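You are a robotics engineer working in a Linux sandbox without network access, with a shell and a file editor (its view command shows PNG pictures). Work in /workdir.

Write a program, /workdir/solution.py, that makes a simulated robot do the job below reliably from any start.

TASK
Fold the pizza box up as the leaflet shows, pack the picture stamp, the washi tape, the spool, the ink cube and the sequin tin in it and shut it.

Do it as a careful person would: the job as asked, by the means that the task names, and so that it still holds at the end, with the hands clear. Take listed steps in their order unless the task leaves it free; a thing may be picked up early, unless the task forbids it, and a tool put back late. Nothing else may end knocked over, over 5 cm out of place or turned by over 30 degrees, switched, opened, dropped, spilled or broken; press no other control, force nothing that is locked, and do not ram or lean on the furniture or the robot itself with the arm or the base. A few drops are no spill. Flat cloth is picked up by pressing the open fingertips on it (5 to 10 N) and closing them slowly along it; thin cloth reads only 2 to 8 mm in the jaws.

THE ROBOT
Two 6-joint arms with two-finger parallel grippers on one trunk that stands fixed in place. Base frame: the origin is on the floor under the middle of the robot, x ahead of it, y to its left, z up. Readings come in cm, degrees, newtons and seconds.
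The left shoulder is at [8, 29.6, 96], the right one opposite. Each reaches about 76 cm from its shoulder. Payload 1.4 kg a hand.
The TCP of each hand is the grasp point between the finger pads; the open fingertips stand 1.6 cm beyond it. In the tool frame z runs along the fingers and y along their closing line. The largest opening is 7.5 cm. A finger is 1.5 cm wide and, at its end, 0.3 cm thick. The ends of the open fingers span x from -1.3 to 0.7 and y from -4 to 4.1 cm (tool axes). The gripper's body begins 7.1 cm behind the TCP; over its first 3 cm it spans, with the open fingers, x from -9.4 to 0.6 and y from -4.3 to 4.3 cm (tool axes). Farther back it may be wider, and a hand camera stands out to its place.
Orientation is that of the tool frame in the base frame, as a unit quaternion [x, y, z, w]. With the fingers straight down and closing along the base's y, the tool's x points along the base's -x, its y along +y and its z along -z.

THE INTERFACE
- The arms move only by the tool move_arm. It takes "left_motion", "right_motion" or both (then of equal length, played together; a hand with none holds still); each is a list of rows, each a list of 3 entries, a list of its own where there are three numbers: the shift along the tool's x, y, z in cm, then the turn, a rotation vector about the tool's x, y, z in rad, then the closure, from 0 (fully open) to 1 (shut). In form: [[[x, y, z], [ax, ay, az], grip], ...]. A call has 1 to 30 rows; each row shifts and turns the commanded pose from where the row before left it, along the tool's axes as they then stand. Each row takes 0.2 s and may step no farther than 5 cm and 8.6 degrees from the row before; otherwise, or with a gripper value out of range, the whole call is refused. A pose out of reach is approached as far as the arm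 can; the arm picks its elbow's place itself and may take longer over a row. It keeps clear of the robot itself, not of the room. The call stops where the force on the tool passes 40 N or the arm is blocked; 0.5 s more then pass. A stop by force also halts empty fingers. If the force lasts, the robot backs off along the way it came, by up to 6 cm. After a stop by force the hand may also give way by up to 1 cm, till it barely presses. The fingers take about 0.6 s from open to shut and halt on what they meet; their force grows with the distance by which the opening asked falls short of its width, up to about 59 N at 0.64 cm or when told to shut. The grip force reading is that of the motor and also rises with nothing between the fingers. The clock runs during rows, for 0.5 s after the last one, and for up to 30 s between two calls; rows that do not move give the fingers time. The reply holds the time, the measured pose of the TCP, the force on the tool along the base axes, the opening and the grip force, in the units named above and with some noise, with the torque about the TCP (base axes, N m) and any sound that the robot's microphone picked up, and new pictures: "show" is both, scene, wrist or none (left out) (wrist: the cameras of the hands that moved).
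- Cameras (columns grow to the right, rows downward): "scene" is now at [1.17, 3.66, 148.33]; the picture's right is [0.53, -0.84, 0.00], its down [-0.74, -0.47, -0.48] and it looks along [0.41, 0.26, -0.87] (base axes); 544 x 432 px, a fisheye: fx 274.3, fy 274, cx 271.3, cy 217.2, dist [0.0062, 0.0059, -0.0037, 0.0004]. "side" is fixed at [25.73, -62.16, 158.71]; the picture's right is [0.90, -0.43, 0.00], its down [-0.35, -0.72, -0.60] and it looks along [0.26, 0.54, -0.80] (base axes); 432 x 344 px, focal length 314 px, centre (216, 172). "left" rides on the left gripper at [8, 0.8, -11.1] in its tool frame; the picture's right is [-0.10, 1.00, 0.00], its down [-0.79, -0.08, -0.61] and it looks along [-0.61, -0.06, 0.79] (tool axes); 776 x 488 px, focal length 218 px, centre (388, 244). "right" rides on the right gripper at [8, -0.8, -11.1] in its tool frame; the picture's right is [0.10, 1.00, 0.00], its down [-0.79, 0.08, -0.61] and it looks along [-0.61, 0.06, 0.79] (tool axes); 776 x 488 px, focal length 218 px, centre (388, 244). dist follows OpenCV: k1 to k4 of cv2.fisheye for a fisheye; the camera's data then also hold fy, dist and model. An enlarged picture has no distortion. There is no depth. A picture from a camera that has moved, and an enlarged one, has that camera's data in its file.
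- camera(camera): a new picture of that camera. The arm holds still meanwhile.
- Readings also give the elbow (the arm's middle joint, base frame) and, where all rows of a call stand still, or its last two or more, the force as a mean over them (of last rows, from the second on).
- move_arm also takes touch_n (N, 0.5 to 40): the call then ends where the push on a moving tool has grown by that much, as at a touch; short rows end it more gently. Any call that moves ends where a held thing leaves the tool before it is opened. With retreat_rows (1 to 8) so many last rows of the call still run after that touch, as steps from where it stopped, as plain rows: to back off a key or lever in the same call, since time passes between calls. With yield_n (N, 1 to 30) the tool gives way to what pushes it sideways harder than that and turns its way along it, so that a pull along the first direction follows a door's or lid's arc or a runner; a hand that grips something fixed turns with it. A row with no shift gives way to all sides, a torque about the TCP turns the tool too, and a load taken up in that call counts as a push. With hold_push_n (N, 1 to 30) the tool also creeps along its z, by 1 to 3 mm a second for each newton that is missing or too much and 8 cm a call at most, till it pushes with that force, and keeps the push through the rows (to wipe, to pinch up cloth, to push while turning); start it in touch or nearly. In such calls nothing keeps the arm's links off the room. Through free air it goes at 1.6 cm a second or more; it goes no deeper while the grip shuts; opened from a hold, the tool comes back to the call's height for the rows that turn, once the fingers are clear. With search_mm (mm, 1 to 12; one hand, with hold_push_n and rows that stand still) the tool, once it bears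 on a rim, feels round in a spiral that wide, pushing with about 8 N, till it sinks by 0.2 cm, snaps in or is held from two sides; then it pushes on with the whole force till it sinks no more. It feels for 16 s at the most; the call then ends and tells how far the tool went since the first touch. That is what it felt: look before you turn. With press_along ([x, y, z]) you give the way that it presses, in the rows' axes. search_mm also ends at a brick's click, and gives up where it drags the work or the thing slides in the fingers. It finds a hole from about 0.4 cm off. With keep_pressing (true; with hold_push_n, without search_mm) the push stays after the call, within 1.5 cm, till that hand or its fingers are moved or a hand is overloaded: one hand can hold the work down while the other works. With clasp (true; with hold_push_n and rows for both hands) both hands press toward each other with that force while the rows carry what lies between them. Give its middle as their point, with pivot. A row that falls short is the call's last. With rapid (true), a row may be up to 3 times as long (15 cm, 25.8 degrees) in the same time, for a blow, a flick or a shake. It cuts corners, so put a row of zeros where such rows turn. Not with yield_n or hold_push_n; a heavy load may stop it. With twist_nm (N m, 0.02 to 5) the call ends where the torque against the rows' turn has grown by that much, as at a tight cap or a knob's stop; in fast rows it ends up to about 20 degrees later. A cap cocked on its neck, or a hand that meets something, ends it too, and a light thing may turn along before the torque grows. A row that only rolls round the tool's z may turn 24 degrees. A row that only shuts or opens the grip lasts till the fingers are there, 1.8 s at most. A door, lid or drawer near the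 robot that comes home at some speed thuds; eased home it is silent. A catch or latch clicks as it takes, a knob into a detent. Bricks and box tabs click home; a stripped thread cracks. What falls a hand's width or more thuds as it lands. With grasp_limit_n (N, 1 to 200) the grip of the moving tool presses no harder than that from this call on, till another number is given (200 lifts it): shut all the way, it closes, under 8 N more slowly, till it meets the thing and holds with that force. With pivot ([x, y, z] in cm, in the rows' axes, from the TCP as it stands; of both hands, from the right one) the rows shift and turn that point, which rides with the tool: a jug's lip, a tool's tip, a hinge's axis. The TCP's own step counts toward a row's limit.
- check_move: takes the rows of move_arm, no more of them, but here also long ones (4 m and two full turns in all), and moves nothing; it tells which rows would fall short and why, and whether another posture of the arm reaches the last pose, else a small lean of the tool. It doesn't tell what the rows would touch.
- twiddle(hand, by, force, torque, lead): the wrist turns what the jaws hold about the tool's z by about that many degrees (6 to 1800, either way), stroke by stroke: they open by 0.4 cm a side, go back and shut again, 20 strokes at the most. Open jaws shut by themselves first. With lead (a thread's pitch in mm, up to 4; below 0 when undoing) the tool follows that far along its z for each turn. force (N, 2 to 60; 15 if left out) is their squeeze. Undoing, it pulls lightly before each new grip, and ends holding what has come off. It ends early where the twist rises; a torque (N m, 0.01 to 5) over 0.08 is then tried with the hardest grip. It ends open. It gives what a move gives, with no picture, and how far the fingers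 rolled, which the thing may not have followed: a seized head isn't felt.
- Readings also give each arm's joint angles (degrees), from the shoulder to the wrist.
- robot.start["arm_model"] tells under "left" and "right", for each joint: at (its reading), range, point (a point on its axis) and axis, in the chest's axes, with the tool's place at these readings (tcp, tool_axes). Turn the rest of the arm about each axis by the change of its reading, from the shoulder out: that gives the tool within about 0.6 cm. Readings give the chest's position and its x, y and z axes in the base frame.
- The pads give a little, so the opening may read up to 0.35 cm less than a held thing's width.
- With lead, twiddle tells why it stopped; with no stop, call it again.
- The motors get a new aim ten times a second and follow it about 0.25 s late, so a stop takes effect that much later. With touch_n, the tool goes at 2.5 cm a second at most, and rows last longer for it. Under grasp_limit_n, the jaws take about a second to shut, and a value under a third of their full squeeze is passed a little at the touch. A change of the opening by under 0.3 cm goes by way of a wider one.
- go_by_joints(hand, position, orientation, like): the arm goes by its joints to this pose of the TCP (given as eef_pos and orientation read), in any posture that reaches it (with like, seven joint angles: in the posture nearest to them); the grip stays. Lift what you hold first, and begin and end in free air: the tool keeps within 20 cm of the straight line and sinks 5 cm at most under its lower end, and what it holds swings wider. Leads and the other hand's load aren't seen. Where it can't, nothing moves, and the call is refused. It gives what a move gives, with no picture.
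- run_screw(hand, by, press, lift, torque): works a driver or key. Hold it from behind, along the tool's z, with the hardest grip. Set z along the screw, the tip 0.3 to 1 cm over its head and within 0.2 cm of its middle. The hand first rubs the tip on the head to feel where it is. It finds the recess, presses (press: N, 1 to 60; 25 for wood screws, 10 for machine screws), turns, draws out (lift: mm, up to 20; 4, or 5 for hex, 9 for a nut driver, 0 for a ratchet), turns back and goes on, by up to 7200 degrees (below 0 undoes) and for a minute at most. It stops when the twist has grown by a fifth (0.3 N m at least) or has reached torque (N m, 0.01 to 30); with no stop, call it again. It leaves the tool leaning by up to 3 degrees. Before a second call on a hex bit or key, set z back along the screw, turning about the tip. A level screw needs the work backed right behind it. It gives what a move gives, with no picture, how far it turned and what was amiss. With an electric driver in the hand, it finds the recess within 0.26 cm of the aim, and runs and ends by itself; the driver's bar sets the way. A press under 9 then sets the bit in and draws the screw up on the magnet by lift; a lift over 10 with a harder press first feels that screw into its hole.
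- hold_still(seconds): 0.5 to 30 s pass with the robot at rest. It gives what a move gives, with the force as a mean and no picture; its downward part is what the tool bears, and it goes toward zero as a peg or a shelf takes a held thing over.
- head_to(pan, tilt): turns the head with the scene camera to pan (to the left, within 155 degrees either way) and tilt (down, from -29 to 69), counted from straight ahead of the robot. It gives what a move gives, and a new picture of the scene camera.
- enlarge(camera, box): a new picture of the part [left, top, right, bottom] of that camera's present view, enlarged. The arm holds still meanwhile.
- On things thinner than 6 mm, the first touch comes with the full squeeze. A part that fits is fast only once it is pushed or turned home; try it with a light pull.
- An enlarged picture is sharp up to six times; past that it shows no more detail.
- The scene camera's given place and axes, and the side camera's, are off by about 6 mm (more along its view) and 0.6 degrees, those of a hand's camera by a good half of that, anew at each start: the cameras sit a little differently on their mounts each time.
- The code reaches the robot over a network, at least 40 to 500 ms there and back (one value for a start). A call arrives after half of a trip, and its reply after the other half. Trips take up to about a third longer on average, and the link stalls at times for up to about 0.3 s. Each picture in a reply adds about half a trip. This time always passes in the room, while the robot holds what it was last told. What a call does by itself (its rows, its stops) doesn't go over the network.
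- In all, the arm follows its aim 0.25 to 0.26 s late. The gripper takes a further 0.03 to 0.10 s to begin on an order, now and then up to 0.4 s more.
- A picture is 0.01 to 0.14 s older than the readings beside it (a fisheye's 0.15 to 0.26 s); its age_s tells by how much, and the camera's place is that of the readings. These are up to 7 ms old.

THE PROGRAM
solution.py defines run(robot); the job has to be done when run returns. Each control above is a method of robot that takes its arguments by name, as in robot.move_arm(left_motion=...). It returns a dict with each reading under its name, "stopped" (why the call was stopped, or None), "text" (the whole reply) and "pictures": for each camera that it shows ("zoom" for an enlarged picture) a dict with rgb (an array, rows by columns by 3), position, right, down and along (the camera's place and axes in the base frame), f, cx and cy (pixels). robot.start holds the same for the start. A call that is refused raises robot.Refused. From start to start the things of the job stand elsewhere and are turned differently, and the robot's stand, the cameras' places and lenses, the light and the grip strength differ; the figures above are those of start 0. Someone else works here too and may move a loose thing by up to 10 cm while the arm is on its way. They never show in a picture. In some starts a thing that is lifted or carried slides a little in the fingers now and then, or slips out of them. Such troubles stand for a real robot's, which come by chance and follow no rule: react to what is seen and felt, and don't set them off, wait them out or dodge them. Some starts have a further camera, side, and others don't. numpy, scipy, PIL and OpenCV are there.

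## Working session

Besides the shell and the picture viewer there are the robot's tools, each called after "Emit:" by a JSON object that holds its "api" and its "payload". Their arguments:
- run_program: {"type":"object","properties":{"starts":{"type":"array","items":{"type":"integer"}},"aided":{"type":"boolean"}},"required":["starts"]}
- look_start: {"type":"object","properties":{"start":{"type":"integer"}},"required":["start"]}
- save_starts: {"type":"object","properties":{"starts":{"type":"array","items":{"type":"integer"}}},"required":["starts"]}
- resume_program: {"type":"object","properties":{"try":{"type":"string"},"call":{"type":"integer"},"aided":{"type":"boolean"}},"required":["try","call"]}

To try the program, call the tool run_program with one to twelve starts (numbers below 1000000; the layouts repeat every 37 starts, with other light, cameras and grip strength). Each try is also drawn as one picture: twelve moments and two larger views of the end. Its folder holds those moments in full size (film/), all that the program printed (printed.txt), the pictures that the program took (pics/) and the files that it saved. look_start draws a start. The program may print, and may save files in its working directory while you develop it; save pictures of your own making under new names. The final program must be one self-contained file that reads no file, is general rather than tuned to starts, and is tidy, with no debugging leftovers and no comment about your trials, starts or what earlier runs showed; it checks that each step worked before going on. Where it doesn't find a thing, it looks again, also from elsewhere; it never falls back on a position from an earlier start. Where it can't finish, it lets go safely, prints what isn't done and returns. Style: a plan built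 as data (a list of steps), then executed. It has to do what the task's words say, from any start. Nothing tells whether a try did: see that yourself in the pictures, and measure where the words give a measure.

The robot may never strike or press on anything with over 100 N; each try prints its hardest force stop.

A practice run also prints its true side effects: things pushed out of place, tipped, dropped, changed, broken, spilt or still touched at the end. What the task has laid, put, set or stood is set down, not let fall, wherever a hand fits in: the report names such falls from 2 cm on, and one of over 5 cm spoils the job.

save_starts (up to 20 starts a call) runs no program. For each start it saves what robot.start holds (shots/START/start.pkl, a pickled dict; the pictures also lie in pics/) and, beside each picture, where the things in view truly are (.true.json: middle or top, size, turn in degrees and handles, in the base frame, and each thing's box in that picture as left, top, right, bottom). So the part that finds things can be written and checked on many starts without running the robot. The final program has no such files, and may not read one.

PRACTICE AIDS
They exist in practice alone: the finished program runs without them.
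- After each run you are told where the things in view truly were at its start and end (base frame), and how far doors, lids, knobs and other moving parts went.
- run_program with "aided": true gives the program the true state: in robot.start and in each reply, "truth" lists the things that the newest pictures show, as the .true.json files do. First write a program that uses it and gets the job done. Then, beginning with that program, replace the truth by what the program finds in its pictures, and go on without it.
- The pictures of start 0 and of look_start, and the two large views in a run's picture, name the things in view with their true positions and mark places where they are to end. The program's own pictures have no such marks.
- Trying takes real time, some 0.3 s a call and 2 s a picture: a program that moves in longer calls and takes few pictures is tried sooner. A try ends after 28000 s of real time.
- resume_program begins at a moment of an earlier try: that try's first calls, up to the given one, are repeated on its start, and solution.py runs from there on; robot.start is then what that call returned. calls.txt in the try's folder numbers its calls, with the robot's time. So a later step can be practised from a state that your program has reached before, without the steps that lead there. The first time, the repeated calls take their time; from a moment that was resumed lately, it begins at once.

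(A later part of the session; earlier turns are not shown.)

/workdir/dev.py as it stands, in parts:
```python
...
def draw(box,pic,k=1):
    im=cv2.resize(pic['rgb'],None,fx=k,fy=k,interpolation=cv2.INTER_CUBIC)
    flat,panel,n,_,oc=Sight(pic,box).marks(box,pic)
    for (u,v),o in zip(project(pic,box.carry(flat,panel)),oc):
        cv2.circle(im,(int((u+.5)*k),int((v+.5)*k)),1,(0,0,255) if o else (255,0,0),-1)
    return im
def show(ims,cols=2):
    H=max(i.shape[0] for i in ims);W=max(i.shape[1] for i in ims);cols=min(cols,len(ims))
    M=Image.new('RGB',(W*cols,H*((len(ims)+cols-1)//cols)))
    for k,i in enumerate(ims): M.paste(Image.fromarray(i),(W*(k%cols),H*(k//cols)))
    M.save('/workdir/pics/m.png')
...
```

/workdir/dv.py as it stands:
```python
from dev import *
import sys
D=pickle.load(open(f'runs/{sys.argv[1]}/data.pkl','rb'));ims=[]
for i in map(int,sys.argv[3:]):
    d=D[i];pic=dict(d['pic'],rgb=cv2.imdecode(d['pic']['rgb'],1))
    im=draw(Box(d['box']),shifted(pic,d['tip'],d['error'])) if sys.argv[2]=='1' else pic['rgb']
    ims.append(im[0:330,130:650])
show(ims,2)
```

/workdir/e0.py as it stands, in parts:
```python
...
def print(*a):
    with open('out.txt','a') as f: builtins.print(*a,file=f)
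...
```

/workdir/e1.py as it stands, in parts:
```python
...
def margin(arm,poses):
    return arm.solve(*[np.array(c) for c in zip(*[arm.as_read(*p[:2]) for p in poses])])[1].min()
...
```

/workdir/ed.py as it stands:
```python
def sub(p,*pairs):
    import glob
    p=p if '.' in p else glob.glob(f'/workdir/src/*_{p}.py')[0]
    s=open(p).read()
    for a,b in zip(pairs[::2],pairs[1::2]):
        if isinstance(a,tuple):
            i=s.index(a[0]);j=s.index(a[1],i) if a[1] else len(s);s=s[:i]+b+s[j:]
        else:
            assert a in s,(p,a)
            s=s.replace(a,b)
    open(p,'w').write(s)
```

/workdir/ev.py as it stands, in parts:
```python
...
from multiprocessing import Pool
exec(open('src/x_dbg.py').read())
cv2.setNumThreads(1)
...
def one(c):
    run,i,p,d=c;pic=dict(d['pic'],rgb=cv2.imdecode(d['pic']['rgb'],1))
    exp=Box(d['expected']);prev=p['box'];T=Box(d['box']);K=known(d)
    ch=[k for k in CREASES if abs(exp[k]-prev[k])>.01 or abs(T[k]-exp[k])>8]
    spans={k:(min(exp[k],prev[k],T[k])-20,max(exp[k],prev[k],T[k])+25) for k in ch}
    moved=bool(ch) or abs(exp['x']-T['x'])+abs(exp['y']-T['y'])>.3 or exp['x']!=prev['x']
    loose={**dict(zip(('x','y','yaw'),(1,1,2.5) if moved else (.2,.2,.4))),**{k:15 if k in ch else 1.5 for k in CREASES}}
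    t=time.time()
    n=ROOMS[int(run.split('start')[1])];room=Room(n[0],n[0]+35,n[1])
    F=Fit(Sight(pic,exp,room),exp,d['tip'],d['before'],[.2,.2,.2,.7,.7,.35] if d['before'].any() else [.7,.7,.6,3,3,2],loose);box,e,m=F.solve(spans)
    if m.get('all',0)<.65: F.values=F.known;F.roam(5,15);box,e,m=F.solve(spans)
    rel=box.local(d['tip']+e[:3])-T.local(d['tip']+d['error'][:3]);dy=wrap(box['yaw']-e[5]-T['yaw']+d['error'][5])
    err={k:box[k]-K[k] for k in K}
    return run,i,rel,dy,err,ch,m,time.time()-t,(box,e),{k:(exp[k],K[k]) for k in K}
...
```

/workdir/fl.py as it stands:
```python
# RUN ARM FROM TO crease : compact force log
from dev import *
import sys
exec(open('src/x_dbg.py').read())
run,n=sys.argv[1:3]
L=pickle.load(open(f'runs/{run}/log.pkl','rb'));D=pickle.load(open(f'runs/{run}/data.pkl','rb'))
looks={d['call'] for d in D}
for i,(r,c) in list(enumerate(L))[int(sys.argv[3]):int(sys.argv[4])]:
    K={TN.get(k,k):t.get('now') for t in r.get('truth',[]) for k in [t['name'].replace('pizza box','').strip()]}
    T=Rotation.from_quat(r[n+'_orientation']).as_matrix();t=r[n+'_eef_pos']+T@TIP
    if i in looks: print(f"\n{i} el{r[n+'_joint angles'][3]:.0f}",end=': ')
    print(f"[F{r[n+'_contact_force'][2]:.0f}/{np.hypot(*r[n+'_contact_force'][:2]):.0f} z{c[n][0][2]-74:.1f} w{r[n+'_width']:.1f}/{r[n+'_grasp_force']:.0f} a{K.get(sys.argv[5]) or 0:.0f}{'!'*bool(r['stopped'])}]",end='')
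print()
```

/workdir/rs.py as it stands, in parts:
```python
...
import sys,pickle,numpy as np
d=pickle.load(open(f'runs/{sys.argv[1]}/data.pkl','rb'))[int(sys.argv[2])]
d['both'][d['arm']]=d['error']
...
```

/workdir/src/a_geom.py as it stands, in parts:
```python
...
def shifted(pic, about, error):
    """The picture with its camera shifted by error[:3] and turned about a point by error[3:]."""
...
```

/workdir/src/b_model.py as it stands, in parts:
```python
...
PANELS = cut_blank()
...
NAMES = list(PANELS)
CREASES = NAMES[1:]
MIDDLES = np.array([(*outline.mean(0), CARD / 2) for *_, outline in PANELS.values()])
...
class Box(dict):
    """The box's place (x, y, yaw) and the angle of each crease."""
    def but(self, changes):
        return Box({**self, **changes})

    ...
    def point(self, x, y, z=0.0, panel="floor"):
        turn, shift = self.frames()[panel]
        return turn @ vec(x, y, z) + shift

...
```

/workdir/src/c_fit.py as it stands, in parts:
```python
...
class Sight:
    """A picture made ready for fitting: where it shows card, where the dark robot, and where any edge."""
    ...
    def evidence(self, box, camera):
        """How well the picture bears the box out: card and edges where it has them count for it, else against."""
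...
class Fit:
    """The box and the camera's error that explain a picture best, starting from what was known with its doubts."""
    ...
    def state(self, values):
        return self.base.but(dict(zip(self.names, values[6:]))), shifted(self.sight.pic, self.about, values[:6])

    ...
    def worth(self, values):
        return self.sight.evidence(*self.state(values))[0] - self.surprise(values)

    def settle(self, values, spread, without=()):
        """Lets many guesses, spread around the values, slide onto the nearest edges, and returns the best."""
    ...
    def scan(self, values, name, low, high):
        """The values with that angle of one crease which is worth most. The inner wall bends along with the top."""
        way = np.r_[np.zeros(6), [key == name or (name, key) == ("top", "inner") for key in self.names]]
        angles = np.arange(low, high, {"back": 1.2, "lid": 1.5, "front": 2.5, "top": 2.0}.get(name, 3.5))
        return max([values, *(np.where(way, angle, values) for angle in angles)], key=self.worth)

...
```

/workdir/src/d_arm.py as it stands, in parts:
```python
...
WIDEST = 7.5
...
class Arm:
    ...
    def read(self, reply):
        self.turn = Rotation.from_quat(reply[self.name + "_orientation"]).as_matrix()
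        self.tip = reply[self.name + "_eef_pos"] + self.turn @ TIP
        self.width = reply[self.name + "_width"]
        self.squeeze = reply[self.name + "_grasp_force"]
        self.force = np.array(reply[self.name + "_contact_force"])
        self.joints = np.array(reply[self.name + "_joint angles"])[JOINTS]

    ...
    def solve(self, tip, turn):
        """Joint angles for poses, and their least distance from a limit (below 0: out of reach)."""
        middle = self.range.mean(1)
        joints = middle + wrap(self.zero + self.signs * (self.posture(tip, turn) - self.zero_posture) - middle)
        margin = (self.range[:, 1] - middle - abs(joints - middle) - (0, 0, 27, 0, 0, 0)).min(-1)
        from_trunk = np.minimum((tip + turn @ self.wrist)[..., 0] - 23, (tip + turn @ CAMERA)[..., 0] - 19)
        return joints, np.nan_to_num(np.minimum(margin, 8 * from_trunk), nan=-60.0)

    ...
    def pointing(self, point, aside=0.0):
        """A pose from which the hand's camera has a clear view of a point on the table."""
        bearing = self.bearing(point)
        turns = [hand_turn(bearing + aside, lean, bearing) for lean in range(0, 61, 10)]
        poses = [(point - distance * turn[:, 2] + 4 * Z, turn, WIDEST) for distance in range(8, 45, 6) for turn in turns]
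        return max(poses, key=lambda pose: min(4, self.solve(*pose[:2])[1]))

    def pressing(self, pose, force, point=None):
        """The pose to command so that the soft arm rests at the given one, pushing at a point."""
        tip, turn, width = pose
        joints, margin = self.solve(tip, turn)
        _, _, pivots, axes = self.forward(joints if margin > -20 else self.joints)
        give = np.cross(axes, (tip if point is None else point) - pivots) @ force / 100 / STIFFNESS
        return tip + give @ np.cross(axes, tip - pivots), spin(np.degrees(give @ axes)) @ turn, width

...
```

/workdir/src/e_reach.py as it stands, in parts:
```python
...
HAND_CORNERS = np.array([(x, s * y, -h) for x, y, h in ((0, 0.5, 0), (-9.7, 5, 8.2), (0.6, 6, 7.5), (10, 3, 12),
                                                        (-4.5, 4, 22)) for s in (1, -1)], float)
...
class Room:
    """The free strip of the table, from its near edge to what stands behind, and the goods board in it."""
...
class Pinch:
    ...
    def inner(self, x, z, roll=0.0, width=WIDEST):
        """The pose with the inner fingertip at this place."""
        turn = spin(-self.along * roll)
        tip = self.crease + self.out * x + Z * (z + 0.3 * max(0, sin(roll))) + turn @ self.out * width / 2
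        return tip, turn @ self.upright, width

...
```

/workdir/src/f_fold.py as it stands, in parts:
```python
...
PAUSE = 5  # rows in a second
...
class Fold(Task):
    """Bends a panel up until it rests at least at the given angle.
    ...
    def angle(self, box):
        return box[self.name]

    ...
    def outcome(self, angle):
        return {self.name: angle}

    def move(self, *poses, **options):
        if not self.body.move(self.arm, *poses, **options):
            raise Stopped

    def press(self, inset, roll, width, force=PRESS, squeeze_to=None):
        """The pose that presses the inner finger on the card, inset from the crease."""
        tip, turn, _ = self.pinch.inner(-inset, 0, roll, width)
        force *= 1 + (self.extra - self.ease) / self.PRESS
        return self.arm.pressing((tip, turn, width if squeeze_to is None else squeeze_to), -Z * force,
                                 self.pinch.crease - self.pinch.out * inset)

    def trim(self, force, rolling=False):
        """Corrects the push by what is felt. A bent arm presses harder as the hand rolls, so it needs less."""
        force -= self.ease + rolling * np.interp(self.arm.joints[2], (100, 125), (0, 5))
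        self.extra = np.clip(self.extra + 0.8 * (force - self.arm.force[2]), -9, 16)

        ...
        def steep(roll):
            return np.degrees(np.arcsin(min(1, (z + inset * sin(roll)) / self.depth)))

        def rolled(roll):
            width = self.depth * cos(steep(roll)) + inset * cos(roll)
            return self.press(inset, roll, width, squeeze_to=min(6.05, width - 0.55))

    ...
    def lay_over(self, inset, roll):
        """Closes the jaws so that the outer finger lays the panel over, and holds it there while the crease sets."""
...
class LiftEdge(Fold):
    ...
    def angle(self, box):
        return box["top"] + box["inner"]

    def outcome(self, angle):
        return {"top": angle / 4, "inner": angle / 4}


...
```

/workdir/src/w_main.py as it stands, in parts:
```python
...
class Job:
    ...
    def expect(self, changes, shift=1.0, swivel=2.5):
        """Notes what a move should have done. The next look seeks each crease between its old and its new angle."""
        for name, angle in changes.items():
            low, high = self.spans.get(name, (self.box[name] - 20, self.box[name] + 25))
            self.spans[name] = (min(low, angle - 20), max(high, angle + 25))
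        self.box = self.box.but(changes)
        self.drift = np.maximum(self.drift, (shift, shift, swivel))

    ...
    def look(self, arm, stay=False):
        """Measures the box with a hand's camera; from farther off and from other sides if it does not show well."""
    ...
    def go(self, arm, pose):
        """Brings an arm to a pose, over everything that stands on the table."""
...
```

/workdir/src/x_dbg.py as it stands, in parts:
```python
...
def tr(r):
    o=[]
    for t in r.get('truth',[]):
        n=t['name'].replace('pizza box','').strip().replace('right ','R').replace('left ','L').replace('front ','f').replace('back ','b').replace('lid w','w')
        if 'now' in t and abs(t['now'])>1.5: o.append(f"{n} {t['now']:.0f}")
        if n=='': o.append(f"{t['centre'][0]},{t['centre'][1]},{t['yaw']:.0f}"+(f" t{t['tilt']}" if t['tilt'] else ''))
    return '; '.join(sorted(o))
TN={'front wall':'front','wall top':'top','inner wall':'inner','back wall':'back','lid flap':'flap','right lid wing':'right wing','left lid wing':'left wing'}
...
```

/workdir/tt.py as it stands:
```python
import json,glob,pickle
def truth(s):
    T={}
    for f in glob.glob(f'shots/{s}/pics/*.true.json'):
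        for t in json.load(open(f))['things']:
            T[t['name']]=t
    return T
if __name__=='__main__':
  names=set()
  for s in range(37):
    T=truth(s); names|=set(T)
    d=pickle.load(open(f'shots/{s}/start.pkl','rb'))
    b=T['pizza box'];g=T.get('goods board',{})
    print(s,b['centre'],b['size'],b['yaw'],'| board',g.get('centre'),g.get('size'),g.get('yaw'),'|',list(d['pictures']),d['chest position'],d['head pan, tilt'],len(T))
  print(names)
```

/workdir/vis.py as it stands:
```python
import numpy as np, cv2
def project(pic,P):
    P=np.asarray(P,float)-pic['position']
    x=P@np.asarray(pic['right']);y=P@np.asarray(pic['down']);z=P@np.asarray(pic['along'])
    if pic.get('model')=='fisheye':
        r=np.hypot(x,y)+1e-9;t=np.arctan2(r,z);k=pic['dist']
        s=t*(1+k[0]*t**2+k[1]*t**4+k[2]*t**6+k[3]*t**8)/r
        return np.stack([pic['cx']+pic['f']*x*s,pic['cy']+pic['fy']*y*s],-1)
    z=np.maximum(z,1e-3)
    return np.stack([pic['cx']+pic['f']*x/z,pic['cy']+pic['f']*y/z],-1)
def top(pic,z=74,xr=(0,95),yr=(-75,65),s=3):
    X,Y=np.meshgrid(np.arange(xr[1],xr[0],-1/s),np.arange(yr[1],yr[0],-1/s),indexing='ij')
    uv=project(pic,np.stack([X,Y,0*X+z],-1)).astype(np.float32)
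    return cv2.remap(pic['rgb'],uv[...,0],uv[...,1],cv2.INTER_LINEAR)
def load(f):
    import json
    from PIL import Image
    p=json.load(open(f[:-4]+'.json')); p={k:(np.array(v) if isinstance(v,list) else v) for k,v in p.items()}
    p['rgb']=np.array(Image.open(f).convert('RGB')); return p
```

```bash
cd /workdir && sed -n '/done: roll/,$p' runs/093_start5/out.txt | cut -c1-150 | head -50; sed -n 108,170p src/c_fit.py
```

```text
done: roll the inner wall into its slots
 L64 c476/394 t1051 r m1.0 y -2 Rside 89
 L65 c487/404 t1074 r m1.0 x 47 y -0 flap 11
 L66 c496/412 t1091 r m0.9 flap 25
 L67 c510/425 t1115 r m0.9 flap 58
shift left ('right side', 0, 1, 0, 0) [ 47.  -0. 204.] [ 55.   3. 164.]
 L69 c520/433 t1146 r m0.7 x 55 y 3 yaw 164
 L71 c542/453 t1193 r m0.7 yaw 167
 L75 c577/484 t1269 r m0.8 yaw 171 flap 64 Rwing 11 Rwing 11!=1 flap 64!=57
 L76 c586/492 t1285 r m0.8 Rbear 96 Lbear 94 Rwing 14!=1 flap 65!=57
 L77 c595/500 t1302 r m0.8 Lwing 3 Rwing 14!=1 flap 65!=57
 L78 c604/508 t1318 r m0.9 Rwing 14!=1 flap 65!=57
 L79 c613/516 t1336 r m0.8 Rwing 18 Lwing 9 Rwing 18!=1 flap 66!=57 Lwing 9!=0
 L80 c622/524 t1352 r m0.8 flap 68 Rwing 22 Rwing 22!=1 flap 68!=57 Lwing 9!=0
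 L81 c631/532 t1369 r m0.8 back -3 Rwing 22!=1 flap 68!=57 Lwing 11!=0
 L82 c640/540 t1387 r m0.8 Lwing 13 Rwing 23!=1 flap 68!=57 Lwing 13!=0
 L83 c649/548 t1404 r m0.7 Rwing 28 Rwing 28!=1 flap 68!=57 Lwing 12!=0
 L84 c664/562 t1435 r m0.7 Rwing 45 Rwing 45!=0 flap 70!=57 Lwing 12!=0
 L85 c666/563 t1438 r m0.5 Rwing 32 Rwing 32!=0 flap 67!=57 Lwing 12!=0
 L86 c668/564 t1446 r m1.0 Rwing 45
 L87 c684/579 t1478 r m0.5 x 54 Rwing 77 Rwing 77!=0 flap 69!=57 Lwing 10!=0
 L88 c686/580 t1486 r m1.0 Rbear 93 Rwing 92 Lwing 9
shift left ('right side', 0, 1, 0, 0) [ 55.   3. 170.] [ 51.   6. 170.]
 L90 c697/589 t1521 r m0.7 x 49 y 6 Rwing 8 Lwing 9!=0 flap 70!=57 Rwing 8!=0
 L91 c706/597 t1538 r m0.7 Lwing 0 flap 69!=57 Rwing 7!=0
 L92 c717/607 t1562 r m0.7 Lwing 10 flap 68!=57
 L93 c726/615 t1578 r m0.8 yaw 168 Rwing 5 Lwing 24 flap 67!=57
 L94 c735/623 t1595 r m0.6 flap 65 Lwing 35 flap 65!=57
 L95 c737/624 t1604 r m0.7 back -0 flap 58
 L96 c752/638 t1634 r m0.8 Lwing 94
done: stand the wings and the flap up
 spot 755 spool [58.6 30.  74.8] [0.3 0.1]
 overhang 0.0
 L98 c766/648 t1674 l m0.9 top 88 inner 91 Rwing 1 Lbear 91
 spot 767 spool [52.9  5.9 74.3] [-0.2 -0.3]
 spot 769 washi tape [50.5 26.7 74.8] [0.1 0.3]
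 overhang 0.0
 L100 c780/657 t1705 l m0.9 Rfear 83 Rfear 83!=90
 spot 781 washi tape [51.4  1.4 74.3] [-0.3 -0.2]
 spot 783 sequin tin [65.8 15.9 74.8] [ 0.1 -0.2]
 L101 c788/662 t1726 l m0.8 Rfear 83!=90
 overhang 0.0
 L102 c794/666 t1739 l m1.0 Rfear 83!=90
 spot 795 sequin tin [47.8 10.2 74.3] [-0.5 -0.2]
 spot 797 picture stamp [58.3 22.1 74.8] [0.2 0.8]
 L103 c802/671 t1762 l m0.9 Rfear 83!=90
 overhang -0.28
 L104 c808/675 t1774 l m0.9 Rfear 83!=90
 spot 809 picture stamp [46.1  4.6 74.3] [-0.4 -0.2]
shift left ('right side', 0, 1, 0, 0) [ 50.   6. 165.] [ 50.   9. 145.]
            box, camera = self.state(guess)
            return project(camera, box.carry(flat, panel))

        uv, reach = pixels(values), 60 if spread > 0.5 else 16
        slope = np.array([((pixels(values + 0.01 * e) - uv) * normal).sum(1) / 0.01 for e in np.eye(len(values))])
        profiles = self.sight.profiles(uv, normal, on_card, reach).astype(np.float32)
        peaks = profiles * (profiles >= cv2.dilate(profiles, np.ones((1, 3))))
        steps, rows = np.arange(-reach, reach + 1), np.arange(len(uv))
        pairs = (slope[:, None] * slope).reshape(-1, len(uv))
        guesses = values + spread * self.doubt * self.chance.normal(size=(1500 if spread > 0.5 else 30, len(values)))
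        guesses[0] = values
        for width, count in ((6, 80), (4, 40), (2.5, 12), (1.7, 1)):
            scores = peaks[:, None] * np.exp(-0.5 * ((steps[:, None] - steps) / width) ** 2, dtype=np.float32)
            nearest = scores.argmax(2)
            for move in range(4):
                offsets = (guesses - values) @ slope
                peak = nearest[rows, (offsets + reach + 0.5).clip(0, 2 * reach).astype(int)]
                gaps = steps[peak] - offsets
                pull = weight * peaks[rows, peak] * np.exp(-0.5 * (gaps / width) ** 2)
                if move == 0:
                    best = np.argsort(self.surprise(guesses) - 2.5 * pull.sum(1))[:count]
                    guesses, gaps, pull = guesses[best], gaps[best], pull[best]
                pull *= 2.5 / width ** 2
                matrix = (pull @ pairs.T).reshape(-1, len(values), len(values)) + np.diag(self.doubt ** -2)
                drift = (pull * gaps) @ slope.T - (guesses - self.known) / self.doubt ** 2
                guesses = guesses + np.linalg.solve(matrix, drift[..., None])[..., 0]
        return guesses[0]

    def scan(self, values, name, low, high):
        """The values with that angle of one crease which is worth most. The inner wall bends along with the top."""
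        way = np.r_[np.zeros(6), [key == name or (name, key) == ("top", "inner") for key in self.names]]
        angles = np.arange(low, high, {"back": 1.2, "lid": 1.5, "front": 2.5, "top": 2.0}.get(name, 3.5))
        return max([values, *(np.where(way, angle, values) for angle in angles)], key=self.worth)

    def roam(self, shift, swivel):
        """Seeks a box that may have moved far, and goes on from the likeliest place."""
        def covered(guess):
            return self.sight.gain[self.sight.outline(*self.state(guess)) > 0].sum()

        spread = np.r_[np.zeros(6), [{"x": shift, "y": shift, "yaw": swivel}.get(key, 0) for key in self.names]]
        guesses = [self.known] * 6
        for narrow in (1.0, 0.5, 0.25):
            more = np.repeat(guesses, 25, 0)
            guesses = sorted([*guesses, *(more + narrow * spread * self.chance.normal(size=more.shape))], key=covered)[-6:]
        settled = []
        for self.known in guesses:
            settled.append(self.settle(self.settle(self.known, 1.0), 1.0))
        self.values = max(settled, key=lambda guess: self.sight.evidence(*self.state(guess))[0])
        self.known = np.where(spread, self.values, self.known)

    def solve(self, spans):
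        """Finds the place first, then each crease that may lie anywhere in a span, then all together."""
        values = self.settle(self.values, 1.0, spans)
        chained = any(PANELS[name][0] in spans for name in spans)
        for name in CREASES * (1 + chained):
            if name in spans:
                values = self.scan(values, name, *spans[name])
        self.values = self.settle(self.settle(values, 0.3), 0.1)
        box, camera = self.state(self.values)
        return box, self.values[:6], self.sight.evidence(box, camera)[1]
```

```bash
cd /workdir && python3 dv.py 093_start5 1 70 80 87 88; python3 fl.py 093_start5 right 433 500 'right wing' | cut -c1-330; python3 - <<'EOF'
import pickle
D=pickle.load(open('/workdir/runs/093_start5/data.pkl','rb'))
for i in (69,70,75,80,86,87,88,90,94,95): d=D[i];print(i,d['error'].round(1),d['joints'].round(),d['spans'],{k:round(float(v),1) for k,v in d['match'].items() if 'wing' in k})
EOF
```

```text
433 el109: [F-2/3 z4.2 w7.4/0 a0][F-2/5 z1.8 w7.4/0 a0][F0/3 z0.4 w7.4/0 a0][F30/3 z-1.9 w7.4/0 a0][F29/3 z-1.9 w6.4/16 a1][F21/0 z-0.6 w5.1/0 a1][F19/5 z-0.6 w3.8/0 a1][F24/2 z-1.1 w3.7/0 a1][F1/2 z1.2 w7.5/0 a1][F-1/3 z4.2 w7.5/0 a1]
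443 el109: [F0/3 z4.2 w7.5/0 a1][F-0/3 z1.7 w7.5/0 a1][F0/1 z0.4 w7.5/0 a1][F31/4 z-2.0 w7.5/0 a1][F29/3 z-2.0 w6.4/15 a1][F22/2 z-0.7 w4.7/0 a0][F20/1 z-0.7 w3.7/0 a1][F24/2 z-1.2 w3.7/0 a1][F-3/6 z1.2 w7.5/0 a1][F-1/4 z4.2 w7.5/0 a1]
453 el107: [F2/1 z4.2 w7.5/0 a1][F-2/6 z1.7 w7.5/0 a1][F1/3 z0.4 w7.5/0 a0][F31/7 z-2.1 w7.5/0 a0][F32/2 z-2.1 w6.4/15 a1][F22/2 z-0.6 w5.0/0 a1][F20/1 z-0.5 w3.8/0 a1][F23/4 z-1.0 w3.8/0 a1][F0/3 z1.2 w7.4/0 a1][F-1/4 z4.2 w7.4/0 a1]
463 el106: [F1/7 z4.1 w7.4/0 a1][F-0/3 z1.7 w7.4/0 a1][F2/4 z0.3 w7.4/0 a0][F31/6 z-2.1 w7.4/0 a0][F30/4 z-2.1 w6.8/16 a1][F20/3 z-0.8 w3.9/0 a1][F23/4 z-0.8 w4.2/0 a1][F23/5 z-1.1 w3.8/0 a1][F0/1 z1.1 w7.5/0 a1][F-1/2 z4.1 w7.5/0 a1]
473 el111: [F2/5 z4.3 w7.5/0 a1]
474 el112: [F-1/2 z4.4 w7.5/0 a1][F-3/4 z1.9 w7.5/0 a1][F2/6 z0.6 w7.5/0 a1][F33/3 z-2.4 w7.4/0 a1][F32/3 z-2.4 w7.2/15 a1][F17/5 z-0.6 w4.2/0 a1][F22/1 z-0.8 w3.8/0 a1][F23/2 z-1.0 w3.7/0 a1][F-2/5 z1.4 w7.4/0 a1][F-1/4 z4.4 w7.4/0 a1]
484 el110: [F1/6 z4.5 w7.4/0 a1][F25/4 z-1.5 w6.5/0 a1][F20/1 z-0.5 w6.1/0 a1][F22/1 z-0.5 w6.1/0 a1][F23/1 z-0.5 w6.0/0 a1][F24/0 z-0.9 w5.4/0 a1][F-2/5 z1.5 w7.5/0 a1][F0/3 z4.7 w7.5/0 a1]
492 el109: [F-2/7 z4.5 w7.5/0 a1][F26/3 z-1.5 w6.5/0 a1][F19/2 z-0.4 w6.1/0 a1][F22/1 z-0.5 w6.1/0 a1][F23/1 z-0.6 w5.8/0 a1][F24/1 z-1.0 w5.3/0 a1][F-3/4 z1.5 w7.5/0 a1][F1/3 z4.8 w7.5/0 a1]
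69 [ 0.1 -0.1  0.2 -0.2 -1.8 -0.8] [ 20.  29. 110.  34.  78. -53.] {} {'right wing': 0.8, 'left wing': 1.0}
70 [ 0.1 -0.1  0.2  0.  -1.4 -0.8] [ 20.  30. 109.  34.  77. -54.] {'right wing': (np.float64(-19.73065366138821), 38.8)} {'right wing': 0.7, 'left wing': 1.0}
75 [ 0.  -0.1  0.1 -0.1 -0.9 -0.8] [ 12.  29. 112.  29.  63. -66.] {'right wing': (np.float64(-17.757279590553814), 38.8)} {'right wing': 0.9, 'left wing': 0.8}
80 [ 0.1 -0.1  0.  -0.2 -1.1 -0.8] [ 11.  30. 108.  32.  63. -67.] {'right wing': (np.float64(-1.7206402079012015), np.float64(61.36103329020938))} {'right wing': 0.6, 'left wing': 0.7}
86 [-0.3 -0.   0.3  0.7 -0.9 -0.9] [33. 59. 41. 61. 89. -1.] {'right wing': (np.float64(3.0024541965758793), np.float64(111.25649707729777))} {'left wing': 1.0}
87 [-0.1 -0.1  0.   0.2 -0.8 -0.9] [ 15.  37.  90.  47.  77. -65.] {'right wing': (np.float64(3.0024541965758793), 116.8)} {'right wing': 0.2, 'left wing': 0.7}
88 [-0.1 -0.1  0.3  0.8 -1.  -0.9] [33. 65. 30. 66. 90. -1.] {'right wing': (np.float64(3.0024541965758793), 116.8)} {'left wing': 1.0}
90 [-0.  -0.1  0.  -0.1 -1.5 -0.9] [  6.  59.  58.  65.  90. 106.] {'right wing': (np.float64(3.0024541965758793), 116.8)} {'right wing': 0.5, 'left wing': 1.0}
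94 [ 0.1 -0.1 -0.1 -0.8 -0.9 -0.8] [  6.  48.  75.  57.  89. 108.] {'left wing': (np.float64(4.179416304151797), np.float64(67.40453076170667))} {'right wing': 0.6, 'left wing': 0.8}
95 [-0.1  0.  -0.   0.4 -1.7 -0.6] [ 19.  59.  55.  66.  89. -58.] {} {'right wing': 0.8, 'left wing': 0.9}
```

View /workdir/pics/m.png

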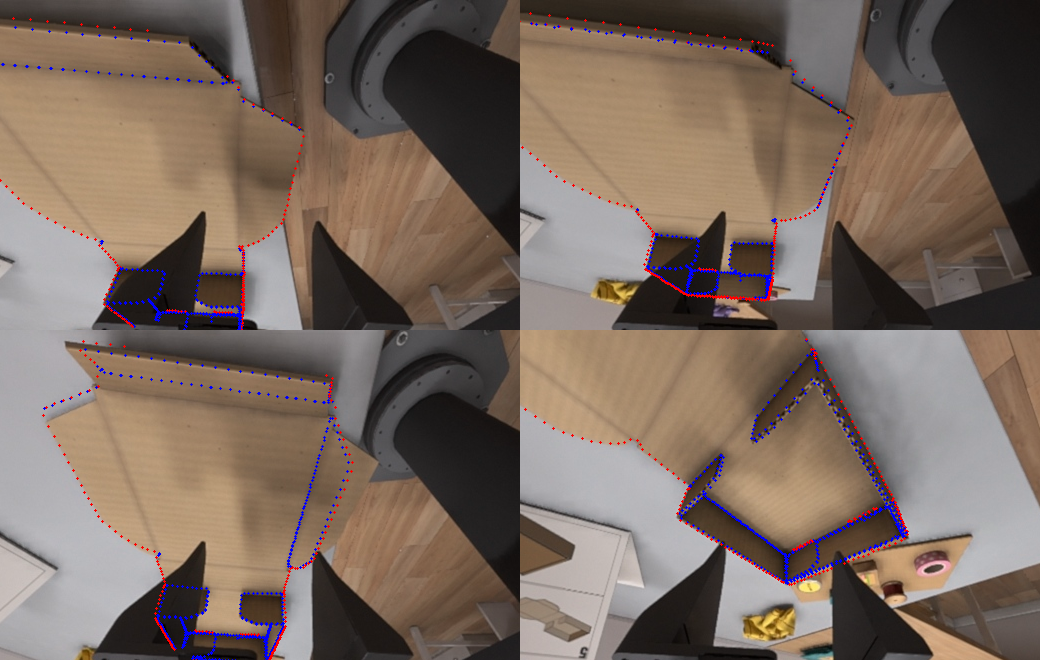

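```bash
cd /workdir && cat ev.py | head -50; cat > t10.py <<'EOF'
from dev import *
import sys,time
exec(open('src/x_dbg.py').read())
D=pickle.load(open(f'runs/{sys.argv[1]}/data.pkl','rb'))
for i in map(int,sys.argv[2:]):
    d=D[i];pic=dict(d['pic'],rgb=cv2.imdecode(d['pic']['rgb'],1));room=Room(0,0,0);vars(room).update(d['room'])
    K={TN.get(n,n):t['now'] for t in d['truth'] if 'now' in t for n in [t['name'].replace('pizza box','').strip()]}
    box=Box(d['expected']).but(K)
    for doubt in ((.2,.2,.2,.7,.7,.35),(.3,.3,.4,2,2,.35)):
        loose={'x':1,'y':1,'yaw':2.5,**{n:15 if n in d['spans'] else 1.5 for n in CREASES}}
        s=Sight(pic,box,room);f=Fit(s,box,d['tip'],(d['before']+np.median(d['errors'],0))/2,doubt,loose);t=time.time();b,e,m=f.solve({k:(-10,45) for k in d['spans']})
        print(i,e.round(1),round(s.evidence(*f.state(f.values))[0]),round(m['all'],2),{k:(round(b[k]),round(K.get(k,-99))) for k in ('flap','right wing','left wing','lid','back')},round(time.time()-t,1))
EOF
python3 t10.py 093_start5 70 75 80 87 90 93
```

```text
from dev import *
import sys
from multiprocessing import Pool
exec(open('src/x_dbg.py').read())
cv2.setNumThreads(1)
ROOMS={8:(23.5,(47.3,25,-84.8)),0:(33,(51.3,18.4,-65)),14:(24,(32.8,26.8,174))}
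def known(d): return {TN.get(n,n):t['now'] for t in d['truth'] if 'now' in t for n in [t['name'].replace('pizza box','').strip()]}
def cases(run,sel=None):
    D=pickle.load(open(f'runs/{run}/data.pkl','rb'))
    return [(run,i,D[i-1],D[i]) for i in range(1,len(D)) if sel is None or i in sel]
def one(c):
    run,i,p,d=c;pic=dict(d['pic'],rgb=cv2.imdecode(d['pic']['rgb'],1))
    exp=Box(d['expected']);prev=p['box'];T=Box(d['box']);K=known(d)
    ch=[k for k in CREASES if abs(exp[k]-prev[k])>.01 or abs(T[k]-exp[k])>8]
    spans={k:(min(exp[k],prev[k],T[k])-20,max(exp[k],prev[k],T[k])+25) for k in ch}
    moved=bool(ch) or abs(exp['x']-T['x'])+abs(exp['y']-T['y'])>.3 or exp['x']!=prev['x']
    loose={**dict(zip(('x','y','yaw'),(1,1,2.5) if moved else (.2,.2,.4))),**{k:15 if k in ch else 1.5 for k in CREASES}}
    t=time.time()
    n=ROOMS[int(run.split('start')[1])];room=Room(n[0],n[0]+35,n[1])
    F=Fit(Sight(pic,exp,room),exp,d['tip'],d['before'],[.2,.2,.2,.7,.7,.35] if d['before'].any() else [.7,.7,.6,3,3,2],loose);box,e,m=F.solve(spans)
    if m.get('all',0)<.65: F.values=F.known;F.roam(5,15);box,e,m=F.solve(spans)
    rel=box.local(d['tip']+e[:3])-T.local(d['tip']+d['error'][:3]);dy=wrap(box['yaw']-e[5]-T['yaw']+d['error'][5])
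    err={k:box[k]-K[k] for k in K}
    return run,i,rel,dy,err,ch,m,time.time()-t,(box,e),{k:(exp[k],K[k]) for k in K}
if __name__=='__main__':
    if sys.argv[1]=='v':
        ims=[]
        for a in sys.argv[2:]:
            run,i=a.split(':');c=cases(run,[int(i)])[0];r=one(c);d=c[3]
            ims.append(draw(r[8][0],shifted(dict(d['pic'],rgb=cv2.imdecode(d['pic']['rgb'],1)),d['tip'],r[8][1]))[0:360,110:670])
        show(ims,2)
    else:
        R=Pool(2).map(one,[c for run in sys.argv[1:] for c in cases(run)])
        for run,i,rel,dy,err,ch,m,t,_,K in R:
            bad={k:v for k,v in err.items() if abs(v)>3.5}
            if bad or abs(rel).max()>.35 or abs(dy)>1.5 or m.get('all',0)<.5:
                print(f"{run}:{i}",rel.round(1),f"{dy:.0f} m{m.get('all',0):.1f}",*[f"{k}{'*'*(k in ch)} {K[k][0]:.0f}>{K[k][1]:.0f} err {v:.0f} m{m.get(k,-1):.1f};" for k,v in bad.items()])
        print(len(R),'rel',np.median([abs(r[2]) for r in R],0),'t',np.mean([r[7] for r in R]))
        print(*[f"{k} {np.median(v):.1f}/{np.percentile(abs(np.array(v)),85):.1f};" for k in CREASES for v in [[r[4][k] for r in R if k in r[4] and k in r[5]]] if v])
70 [ 0.1 -0.1  0.2 -0.  -1.4 -0.8] 600 0.7 {'flap': (57, 58), 'right wing': (1, 1), 'left wing': (-1, 0), 'lid': (0, 0), 'back': (0, 0)} 0.8
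70 [ 0.1 -0.1  0.2 -0.  -1.4 -0.8] 601 0.7 {'flap': (57, 58), 'right wing': (1, 1), 'left wing': (-1, 0), 'lid': (0, 0), 'back': (0, 0)} 0.7
75 [ 0.  -0.1  0.1 -0.2 -0.9 -0.8] 563 0.83 {'flap': (63, 57), 'right wing': (11, 1), 'left wing': (1, 0), 'lid': (0, 0), 'back': (-1, 0)} 0.7
75 [ 0.  -0.1 -0.  -0.1 -1.1 -0.8] 561 0.83 {'flap': (64, 57), 'right wing': (11, 1), 'left wing': (1, 0), 'lid': (0, 0), 'back': (-1, 0)} 0.8
80 [ 0.1 -0.1  0.1 -0.1 -0.7 -0.8] 597 0.75 {'flap': (57, 57), 'right wing': (2, 1), 'left wing': (0, 0), 'lid': (0, 0), 'back': (0, 0)} 0.8
80 [ 0.1 -0.1  0.1  0.  -0.7 -0.8] 597 0.75 {'flap': (58, 57), 'right wing': (2, 1), 'left wing': (0, 0), 'lid': (0, 0), 'back': (0, 0)} 0.7
87 [-0.1 -0.1  0.1  0.3 -1.5 -0.9] 518 0.72 {'flap': (56, 57), 'right wing': (1, 0), 'left wing': (-1, 0), 'lid': (0, 0), 'back': (0, 0)} 0.8
87 [-0.  -0.1  0.1  0.5 -1.7 -0.9] 519 0.72 {'flap': (56, 57), 'right wing': (0, 0), 'left wing': (-1, 0), 'lid': (0, 0), 'back': (0, 0)} 0.7
90 [ 0.  -0.1  0.  -0.4 -1.8 -0.9] 461 0.83 {'flap': (57, 57), 'right wing': (1, 0), 'left wing': (1, 0), 'lid': (0, 0), 'back': (1, 0)} 0.2
90 [ 0.  -0.   0.1 -0.8 -2.1 -0.9] 461 0.8 {'flap': (57, 57), 'right wing': (0, 0), 'left wing': (1, 0), 'lid': (0, 0), 'back': (0, 0)} 0.2
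93 [ 0.  -0.1 -0.  -0.7 -1.6 -0.8] 441 0.87 {'flap': (57, 57), 'right wing': (1, 0), 'left wing': (22, 23), 'lid': (0, 0), 'back': (0, 0)} 0.2
93 [ 0.  -0.1 -0.  -0.8 -1.8 -0.8] 440 0.88 {'flap': (57, 57), 'right wing': (0, 0), 'left wing': (23, 23), 'lid': (0, 0), 'back': (0, 0)} 0.2
```

```bash
cd /workdir && cat >> t10.py <<'EOF'
    IM=globals().setdefault('IM',[]);IM.append(cv2.resize(draw(b,shifted(pic,d['tip'],e))[0:260,0:520],None,fx=2,fy=2))
show(IM,1)
EOF
python3 t10.py 093_start5 75 87 >/dev/null
```

```text
(no output)
```

View /workdir/pics/m.png

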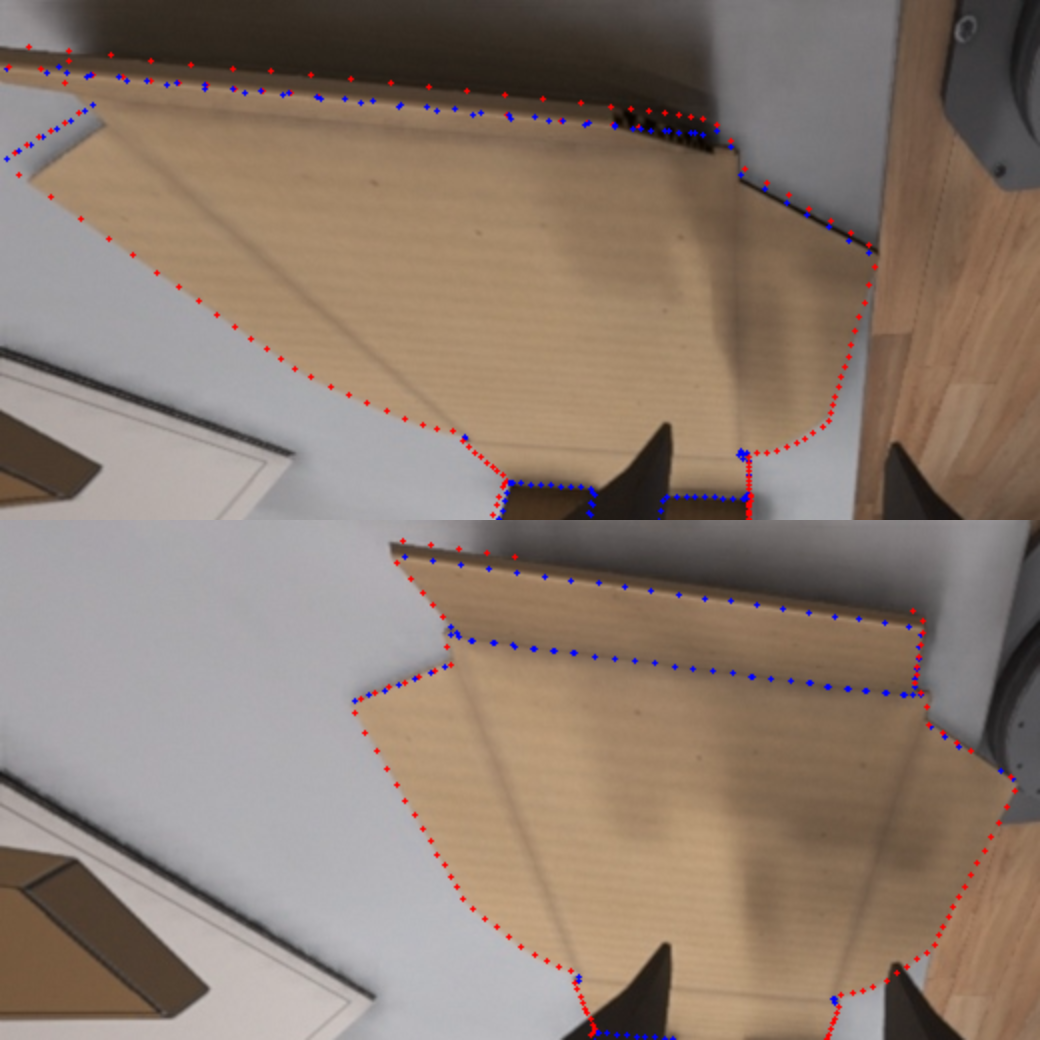

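```bash
cd /workdir
cat > p.py <<'EOF'
from ed import sub
sub('fold','''        return self.angle(job.box) >= self.least

    def edge''','''        return self.angle(job.box) >= self.least and self.name not in job.spans

    def check(self, job, arm, way):
        super().check(job, arm, way)
        if self.name in job.spans:
            job.look(arm, views=(0, 45, -45))

    def edge''',
'''pinch.inner(-2, 0, 30, 6)]''','''pinch.inner(-2, 0, 33, 6)]''',
('''            self.move(self.press(inset, roll, (arm.width + WIDEST) / 2''','''            job.expect(self.outcome(max'''),
'''            easing = np.linspace((roll, min(WIDEST, arm.width + 0.5), 11), (roll / 2, WIDEST, 5), 4)
            self.move(*(self.press(inset, *stage) for stage in easing), self.pinch.inner(-inset, 1))
''',
('''    def trim(self, force, rolling''','''    def bite'''),
'''    def trim(self, force):
        """Corrects the push by what is felt."""
        self.extra = np.clip(self.extra + 0.65 * (force - self.ease - self.arm.force[2]), -9, 16)

    def roll(self, rolls, inset, force, tight):
        """Rolls the hand in stages about the inner fingertip, while the jaws squeeze."""
        for before, after in zip(rolls, rolls[1:]):
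            self.trim(force)
            self.move(self.press(inset, before + 1, self.arm.width, force, tight),
                      self.press(inset, after, self.arm.width - 0.1, force, tight), swing=1.6)

''',
('''        self.trim(27, True)''','''    def lift'''),
'''        self.roll((-3, 4, 10, 17, 24), inset, 26, tight)
        return inset, 24, 30

''',
('''        def rolled(roll):''','''        down = ['''),'',
('''        move(*down, *[self.press(inset, 0, 7, squeeze_to=6.4)]''','''    def lay_over'''),
'''        move(*down, *[self.press(inset, 0, 6.8, squeeze_to=6.4)] * PAUSE, grasp_limit_n=12)
        pivot, tight = inset + arm.width - 6.3, x - 0.4
        self.roll((0, 7, 15, 23, 30), pivot, self.PRESS, tight)
        move(*[self.press(pivot, 30, arm.width, self.PRESS, tight)] * 3 * PAUSE)
        return self.lay_over(inset, 22) if steep(30) > 53 else (pivot, 30, 30 + steep(12))

''')
sub('reach',('''            on_table = np.where(''','''        return margin'''),
'''            on_table = points[..., 0] - self.near + np.select([height < 1, height < 3.2], [-1.8, 3.5], np.inf)
            margin[good] = np.min([margin[good], 8 * room.min(1), 8 * on_table.min(1)], 0)
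''',
'''            hands = HAND_CORNERS * (1 + widths[:, None, None] * (HAND_CORNERS[:, 2:] == 0))''',
'''            hands = HAND_CORNERS * np.where(HAND_CORNERS[:, 2:] == 0, widths[:, None, None] + 0.5, 1)''')
sub('main','''    def look(self, arm, stay=False):''','''    def look(self, arm, views=(None, 0, 45, -45)):''',
'''        for aside in (None, 0, 45, -45):
            if aside''','''        for aside in views:
            if aside''',
'''                self.go(arm, (*arm.pointing(self.box.point(0, 2), aside)[:2], back[2]))''',
'''                doubted = np.mean([MIDDLES[NAMES.index(name)] for name in self.spans or ["floor"]], 0)
                self.go(arm, (*arm.pointing(self.box.point(*0.7 * doubted[:2]), aside)[:2], back[2]))''',
'''            if stay:
                return False
''','''            if len(views) == 1:
                return False
''',
'''                self.body.move(arm, (tip + 0.7 * Z, turn, width), (tip + 0.15 * Z, turn, width), pace=1.5)
''','''                self.body.move(arm, (tip + 0.7 * Z, turn, width), (tip + 0.15 * Z, turn, width),
                               *(arm.pressing((tip, turn, width), -force * Z) for force in (5, 10)), pace=1.5)
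''',
('''        ("stand the wings and the flap up"''','''        ("pack'''),
'''        ("stand the wings up", [Fold(f"{hand} wing", 4.28, 87, 163, (-2, 0, 2)) for hand in ("right", "left")]),
        ("stand the flap up", [Fold("flap", 4.18, 47, 90, (-3, 0, 3), 3)]),
''')
sub('lid','job.look(helper, stay=True)','job.look(helper, views=[None])')
sub('fit',('''    def solve(self, spans):''',None),'''    def solve(self, spans):
        """Finds the place first, then each crease that may lie anywhere in a span, then all together.

        While the match is poor it starts again, with other panels left out at first.
        """
        raised = [name for name in CREASES if name in spans or self.base[name] > 20]
        found = []
        for without in (spans, [*spans, "flap", "right wing", "left wing"], raised, ()):
            values = self.settle(self.values, 1.0, without)
            for name in CREASES * (1 + any(PANELS[name][0] in spans for name in spans)):
                if name in spans:
                    values = self.scan(values, name, *spans[name])
            found.append(self.settle(self.settle(values, 0.3), 0.1))
            self.values = max(found, key=self.worth)
            box, camera = self.state(self.values)
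            match = self.sight.evidence(box, camera)[1]
            if match.get("all", 0) > 0.88:
                break
        return box, self.values[:6], match


''')
EOF
python3 p.py; cat > t11.py <<'EOF'
# sequential refit of logged looks: RUN FROM TO
from dev import *
import sys,time
exec(open('src/x_dbg.py').read())
D=pickle.load(open(f'runs/{sys.argv[1]}/data.pkl','rb'));prev=None
for i in range(int(sys.argv[2]),int(sys.argv[3])):
    d=D[i];pic=dict(d['pic'],rgb=cv2.imdecode(d['pic']['rgb'],1));room=Room(0,0,0);vars(room).update(d['room'])
    K={TN.get(n,n):t['now'] for t in d['truth'] if 'now' in t for n in [t['name'].replace('pizza box','').strip()]}
    box=Box(d['expected']).but({k:prev[k] for k in CREASES} if prev else {})
    loose={**dict(zip(('x','y','yaw'),d['drift'])),**{n:15 if n in d['spans'] else 1.5 for n in CREASES}}
    s=Sight(pic,box,room);f=Fit(s,box,d['tip'],(d['before']+np.median(d['errors'],0))/2,(.2,.2,.2,.7,.7,.35),loose);t=time.time();b,e,m=f.solve({k:(-20,45) for k in d['spans']});prev=b
    print(i,e.round(1),round(m['all'],2),round(d['match']['all'],2),*[f"{k} {b[k]:.0f}/{K.get(k,-99):.0f}" for k in ('flap','right wing','left wing')],round(time.time()-t,1))
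EOF
python3 t11.py 093_start5 69 84
```

```text
69 [ 0.1 -0.1  0.2 -0.1 -1.8 -0.8] 0.74 0.73 flap 57/58 right wing 0/0 left wing -1/0 1.2
70 [ 0.1 -0.1  0.2 -0.1 -1.5 -0.8] 0.71 0.71 flap 57/58 right wing 0/1 left wing -1/0 3.3
71 [ 0.1 -0.1  0.2 -0.  -1.4 -0.8] 0.74 0.74 flap 56/58 right wing -1/1 left wing -2/0 3.2
72 [ 0.1 -0.1  0.3 -0.2 -1.2 -0.8] 0.75 0.74 flap 56/58 right wing -1/1 left wing -2/0 3.2
73 [ 0.1 -0.1  0.3 -0.2 -1.1 -0.8] 0.75 0.74 flap 56/57 right wing 1/1 left wing -1/0 3.2
74 [ 0.  -0.1  0.2 -0.1 -0.7 -0.7] 0.74 0.74 flap 58/57 right wing 1/1 left wing -1/0 1.1
75 [ 0.  -0.1  0.2 -0.  -0.5 -0.8] 0.76 0.83 flap 58/57 right wing 2/1 left wing -0/0 3.3
76 [ 0.  -0.1  0.1  0.1 -0.7 -0.8] 0.78 0.81 flap 58/57 right wing 2/1 left wing -1/0 3.1
77 [ 0.1 -0.1 -0.1 -0.3 -1.4 -0.8] 0.66 0.8 flap 52/57 right wing 13/1 left wing 1/0 3.1
78 [ 0.1 -0.1  0.  -0.3 -1.3 -0.8] 0.7 0.85 flap 49/57 right wing 12/1 left wing 5/0 3.0
79 [ 0.1 -0.1  0.1 -0.1 -1.  -0.8] 0.76 0.85 flap 47/57 right wing 16/1 left wing 7/0 2.8
80 [ 0.1 -0.1  0.  -0.3 -1.2 -0.8] 0.72 0.79 flap 47/57 right wing 20/1 left wing 6/0 3.0
81 [ 0.1 -0.1  0.1 -0.1 -0.8 -0.8] 0.76 0.83 flap 46/57 right wing 20/1 left wing 9/0 2.9
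82 [ 0.1 -0.1  0.1 -0.1 -0.8 -0.8] 0.77 0.82 flap 46/57 right wing 21/1 left wing 11/0 3.0
83 [ 0.1 -0.1  0.1  0.  -0.4 -0.8] 0.74 0.72 flap 45/57 right wing 24/1 left wing 13/0 3.0
```

```bash
cd /workdir && cat > t10.py <<'EOF'
from dev import *
import sys,time
exec(open('src/x_dbg.py').read())
D=pickle.load(open(f'runs/{sys.argv[1]}/data.pkl','rb'));IM=[]
for i in map(int,sys.argv[2:]):
    d=D[i];pic=dict(d['pic'],rgb=cv2.imdecode(d['pic']['rgb'],1));room=Room(0,0,0);vars(room).update(d['room'])
    K={TN.get(n,n):t['now'] for t in d['truth'] if 'now' in t for n in [t['name'].replace('pizza box','').strip()]}
    box=Box(d['box']).but(K)
    loose={'x':1,'y':1,'yaw':2.5,**{n:.3 for n in CREASES}}
    s=Sight(pic,box,room);f=Fit(s,box,d['tip'],d['error'],(.3,.3,.4,2,2,.35),loose)
    V=[f.settle(f.settle(f.settle(f.values+f.doubt*f.chance.normal(size=len(f.doubt))*.5,1.),.3),.1) for _ in range(12)]
    v=max(V,key=f.worth);b,c=f.state(v)
    print(i,v[:9].round(1),np.sort([f.worth(v) for v in V]).round(),s.evidence(b,c)[1]['all'].round(2),'logged',s.evidence(Box(d['box']),shifted(pic,d['tip'],d['error']))[0].round())
    IM.append(cv2.resize(draw(b,c)[0:340,0:520],None,fx=1.7,fy=1.7))
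show(IM[:2],1)
EOF
python3 t10.py 093_start5 77 70 80
```

```text
77 [  0.1  -0.1   0.1  -0.1  -0.8  -0.8  54.9   3.5 170.8] [569. 569. 569. 569. 570. 570. 570. 570. 570. 570. 571. 571.] 0.76 logged 556.0
70 [  0.1  -0.1   0.1   0.1  -1.8  -0.8  54.6   3.5 166.2] [500. 599. 599. 599. 599. 599. 599. 599. 599. 600. 600. 600.] 0.7 logged 600.0
80 [  0.1  -0.1   0.   -0.   -0.9  -0.8  54.7   3.6 170.6] [592. 595. 595. 595. 595. 596. 596. 596. 596. 596. 596. 596.] 0.75 logged 568.0
```

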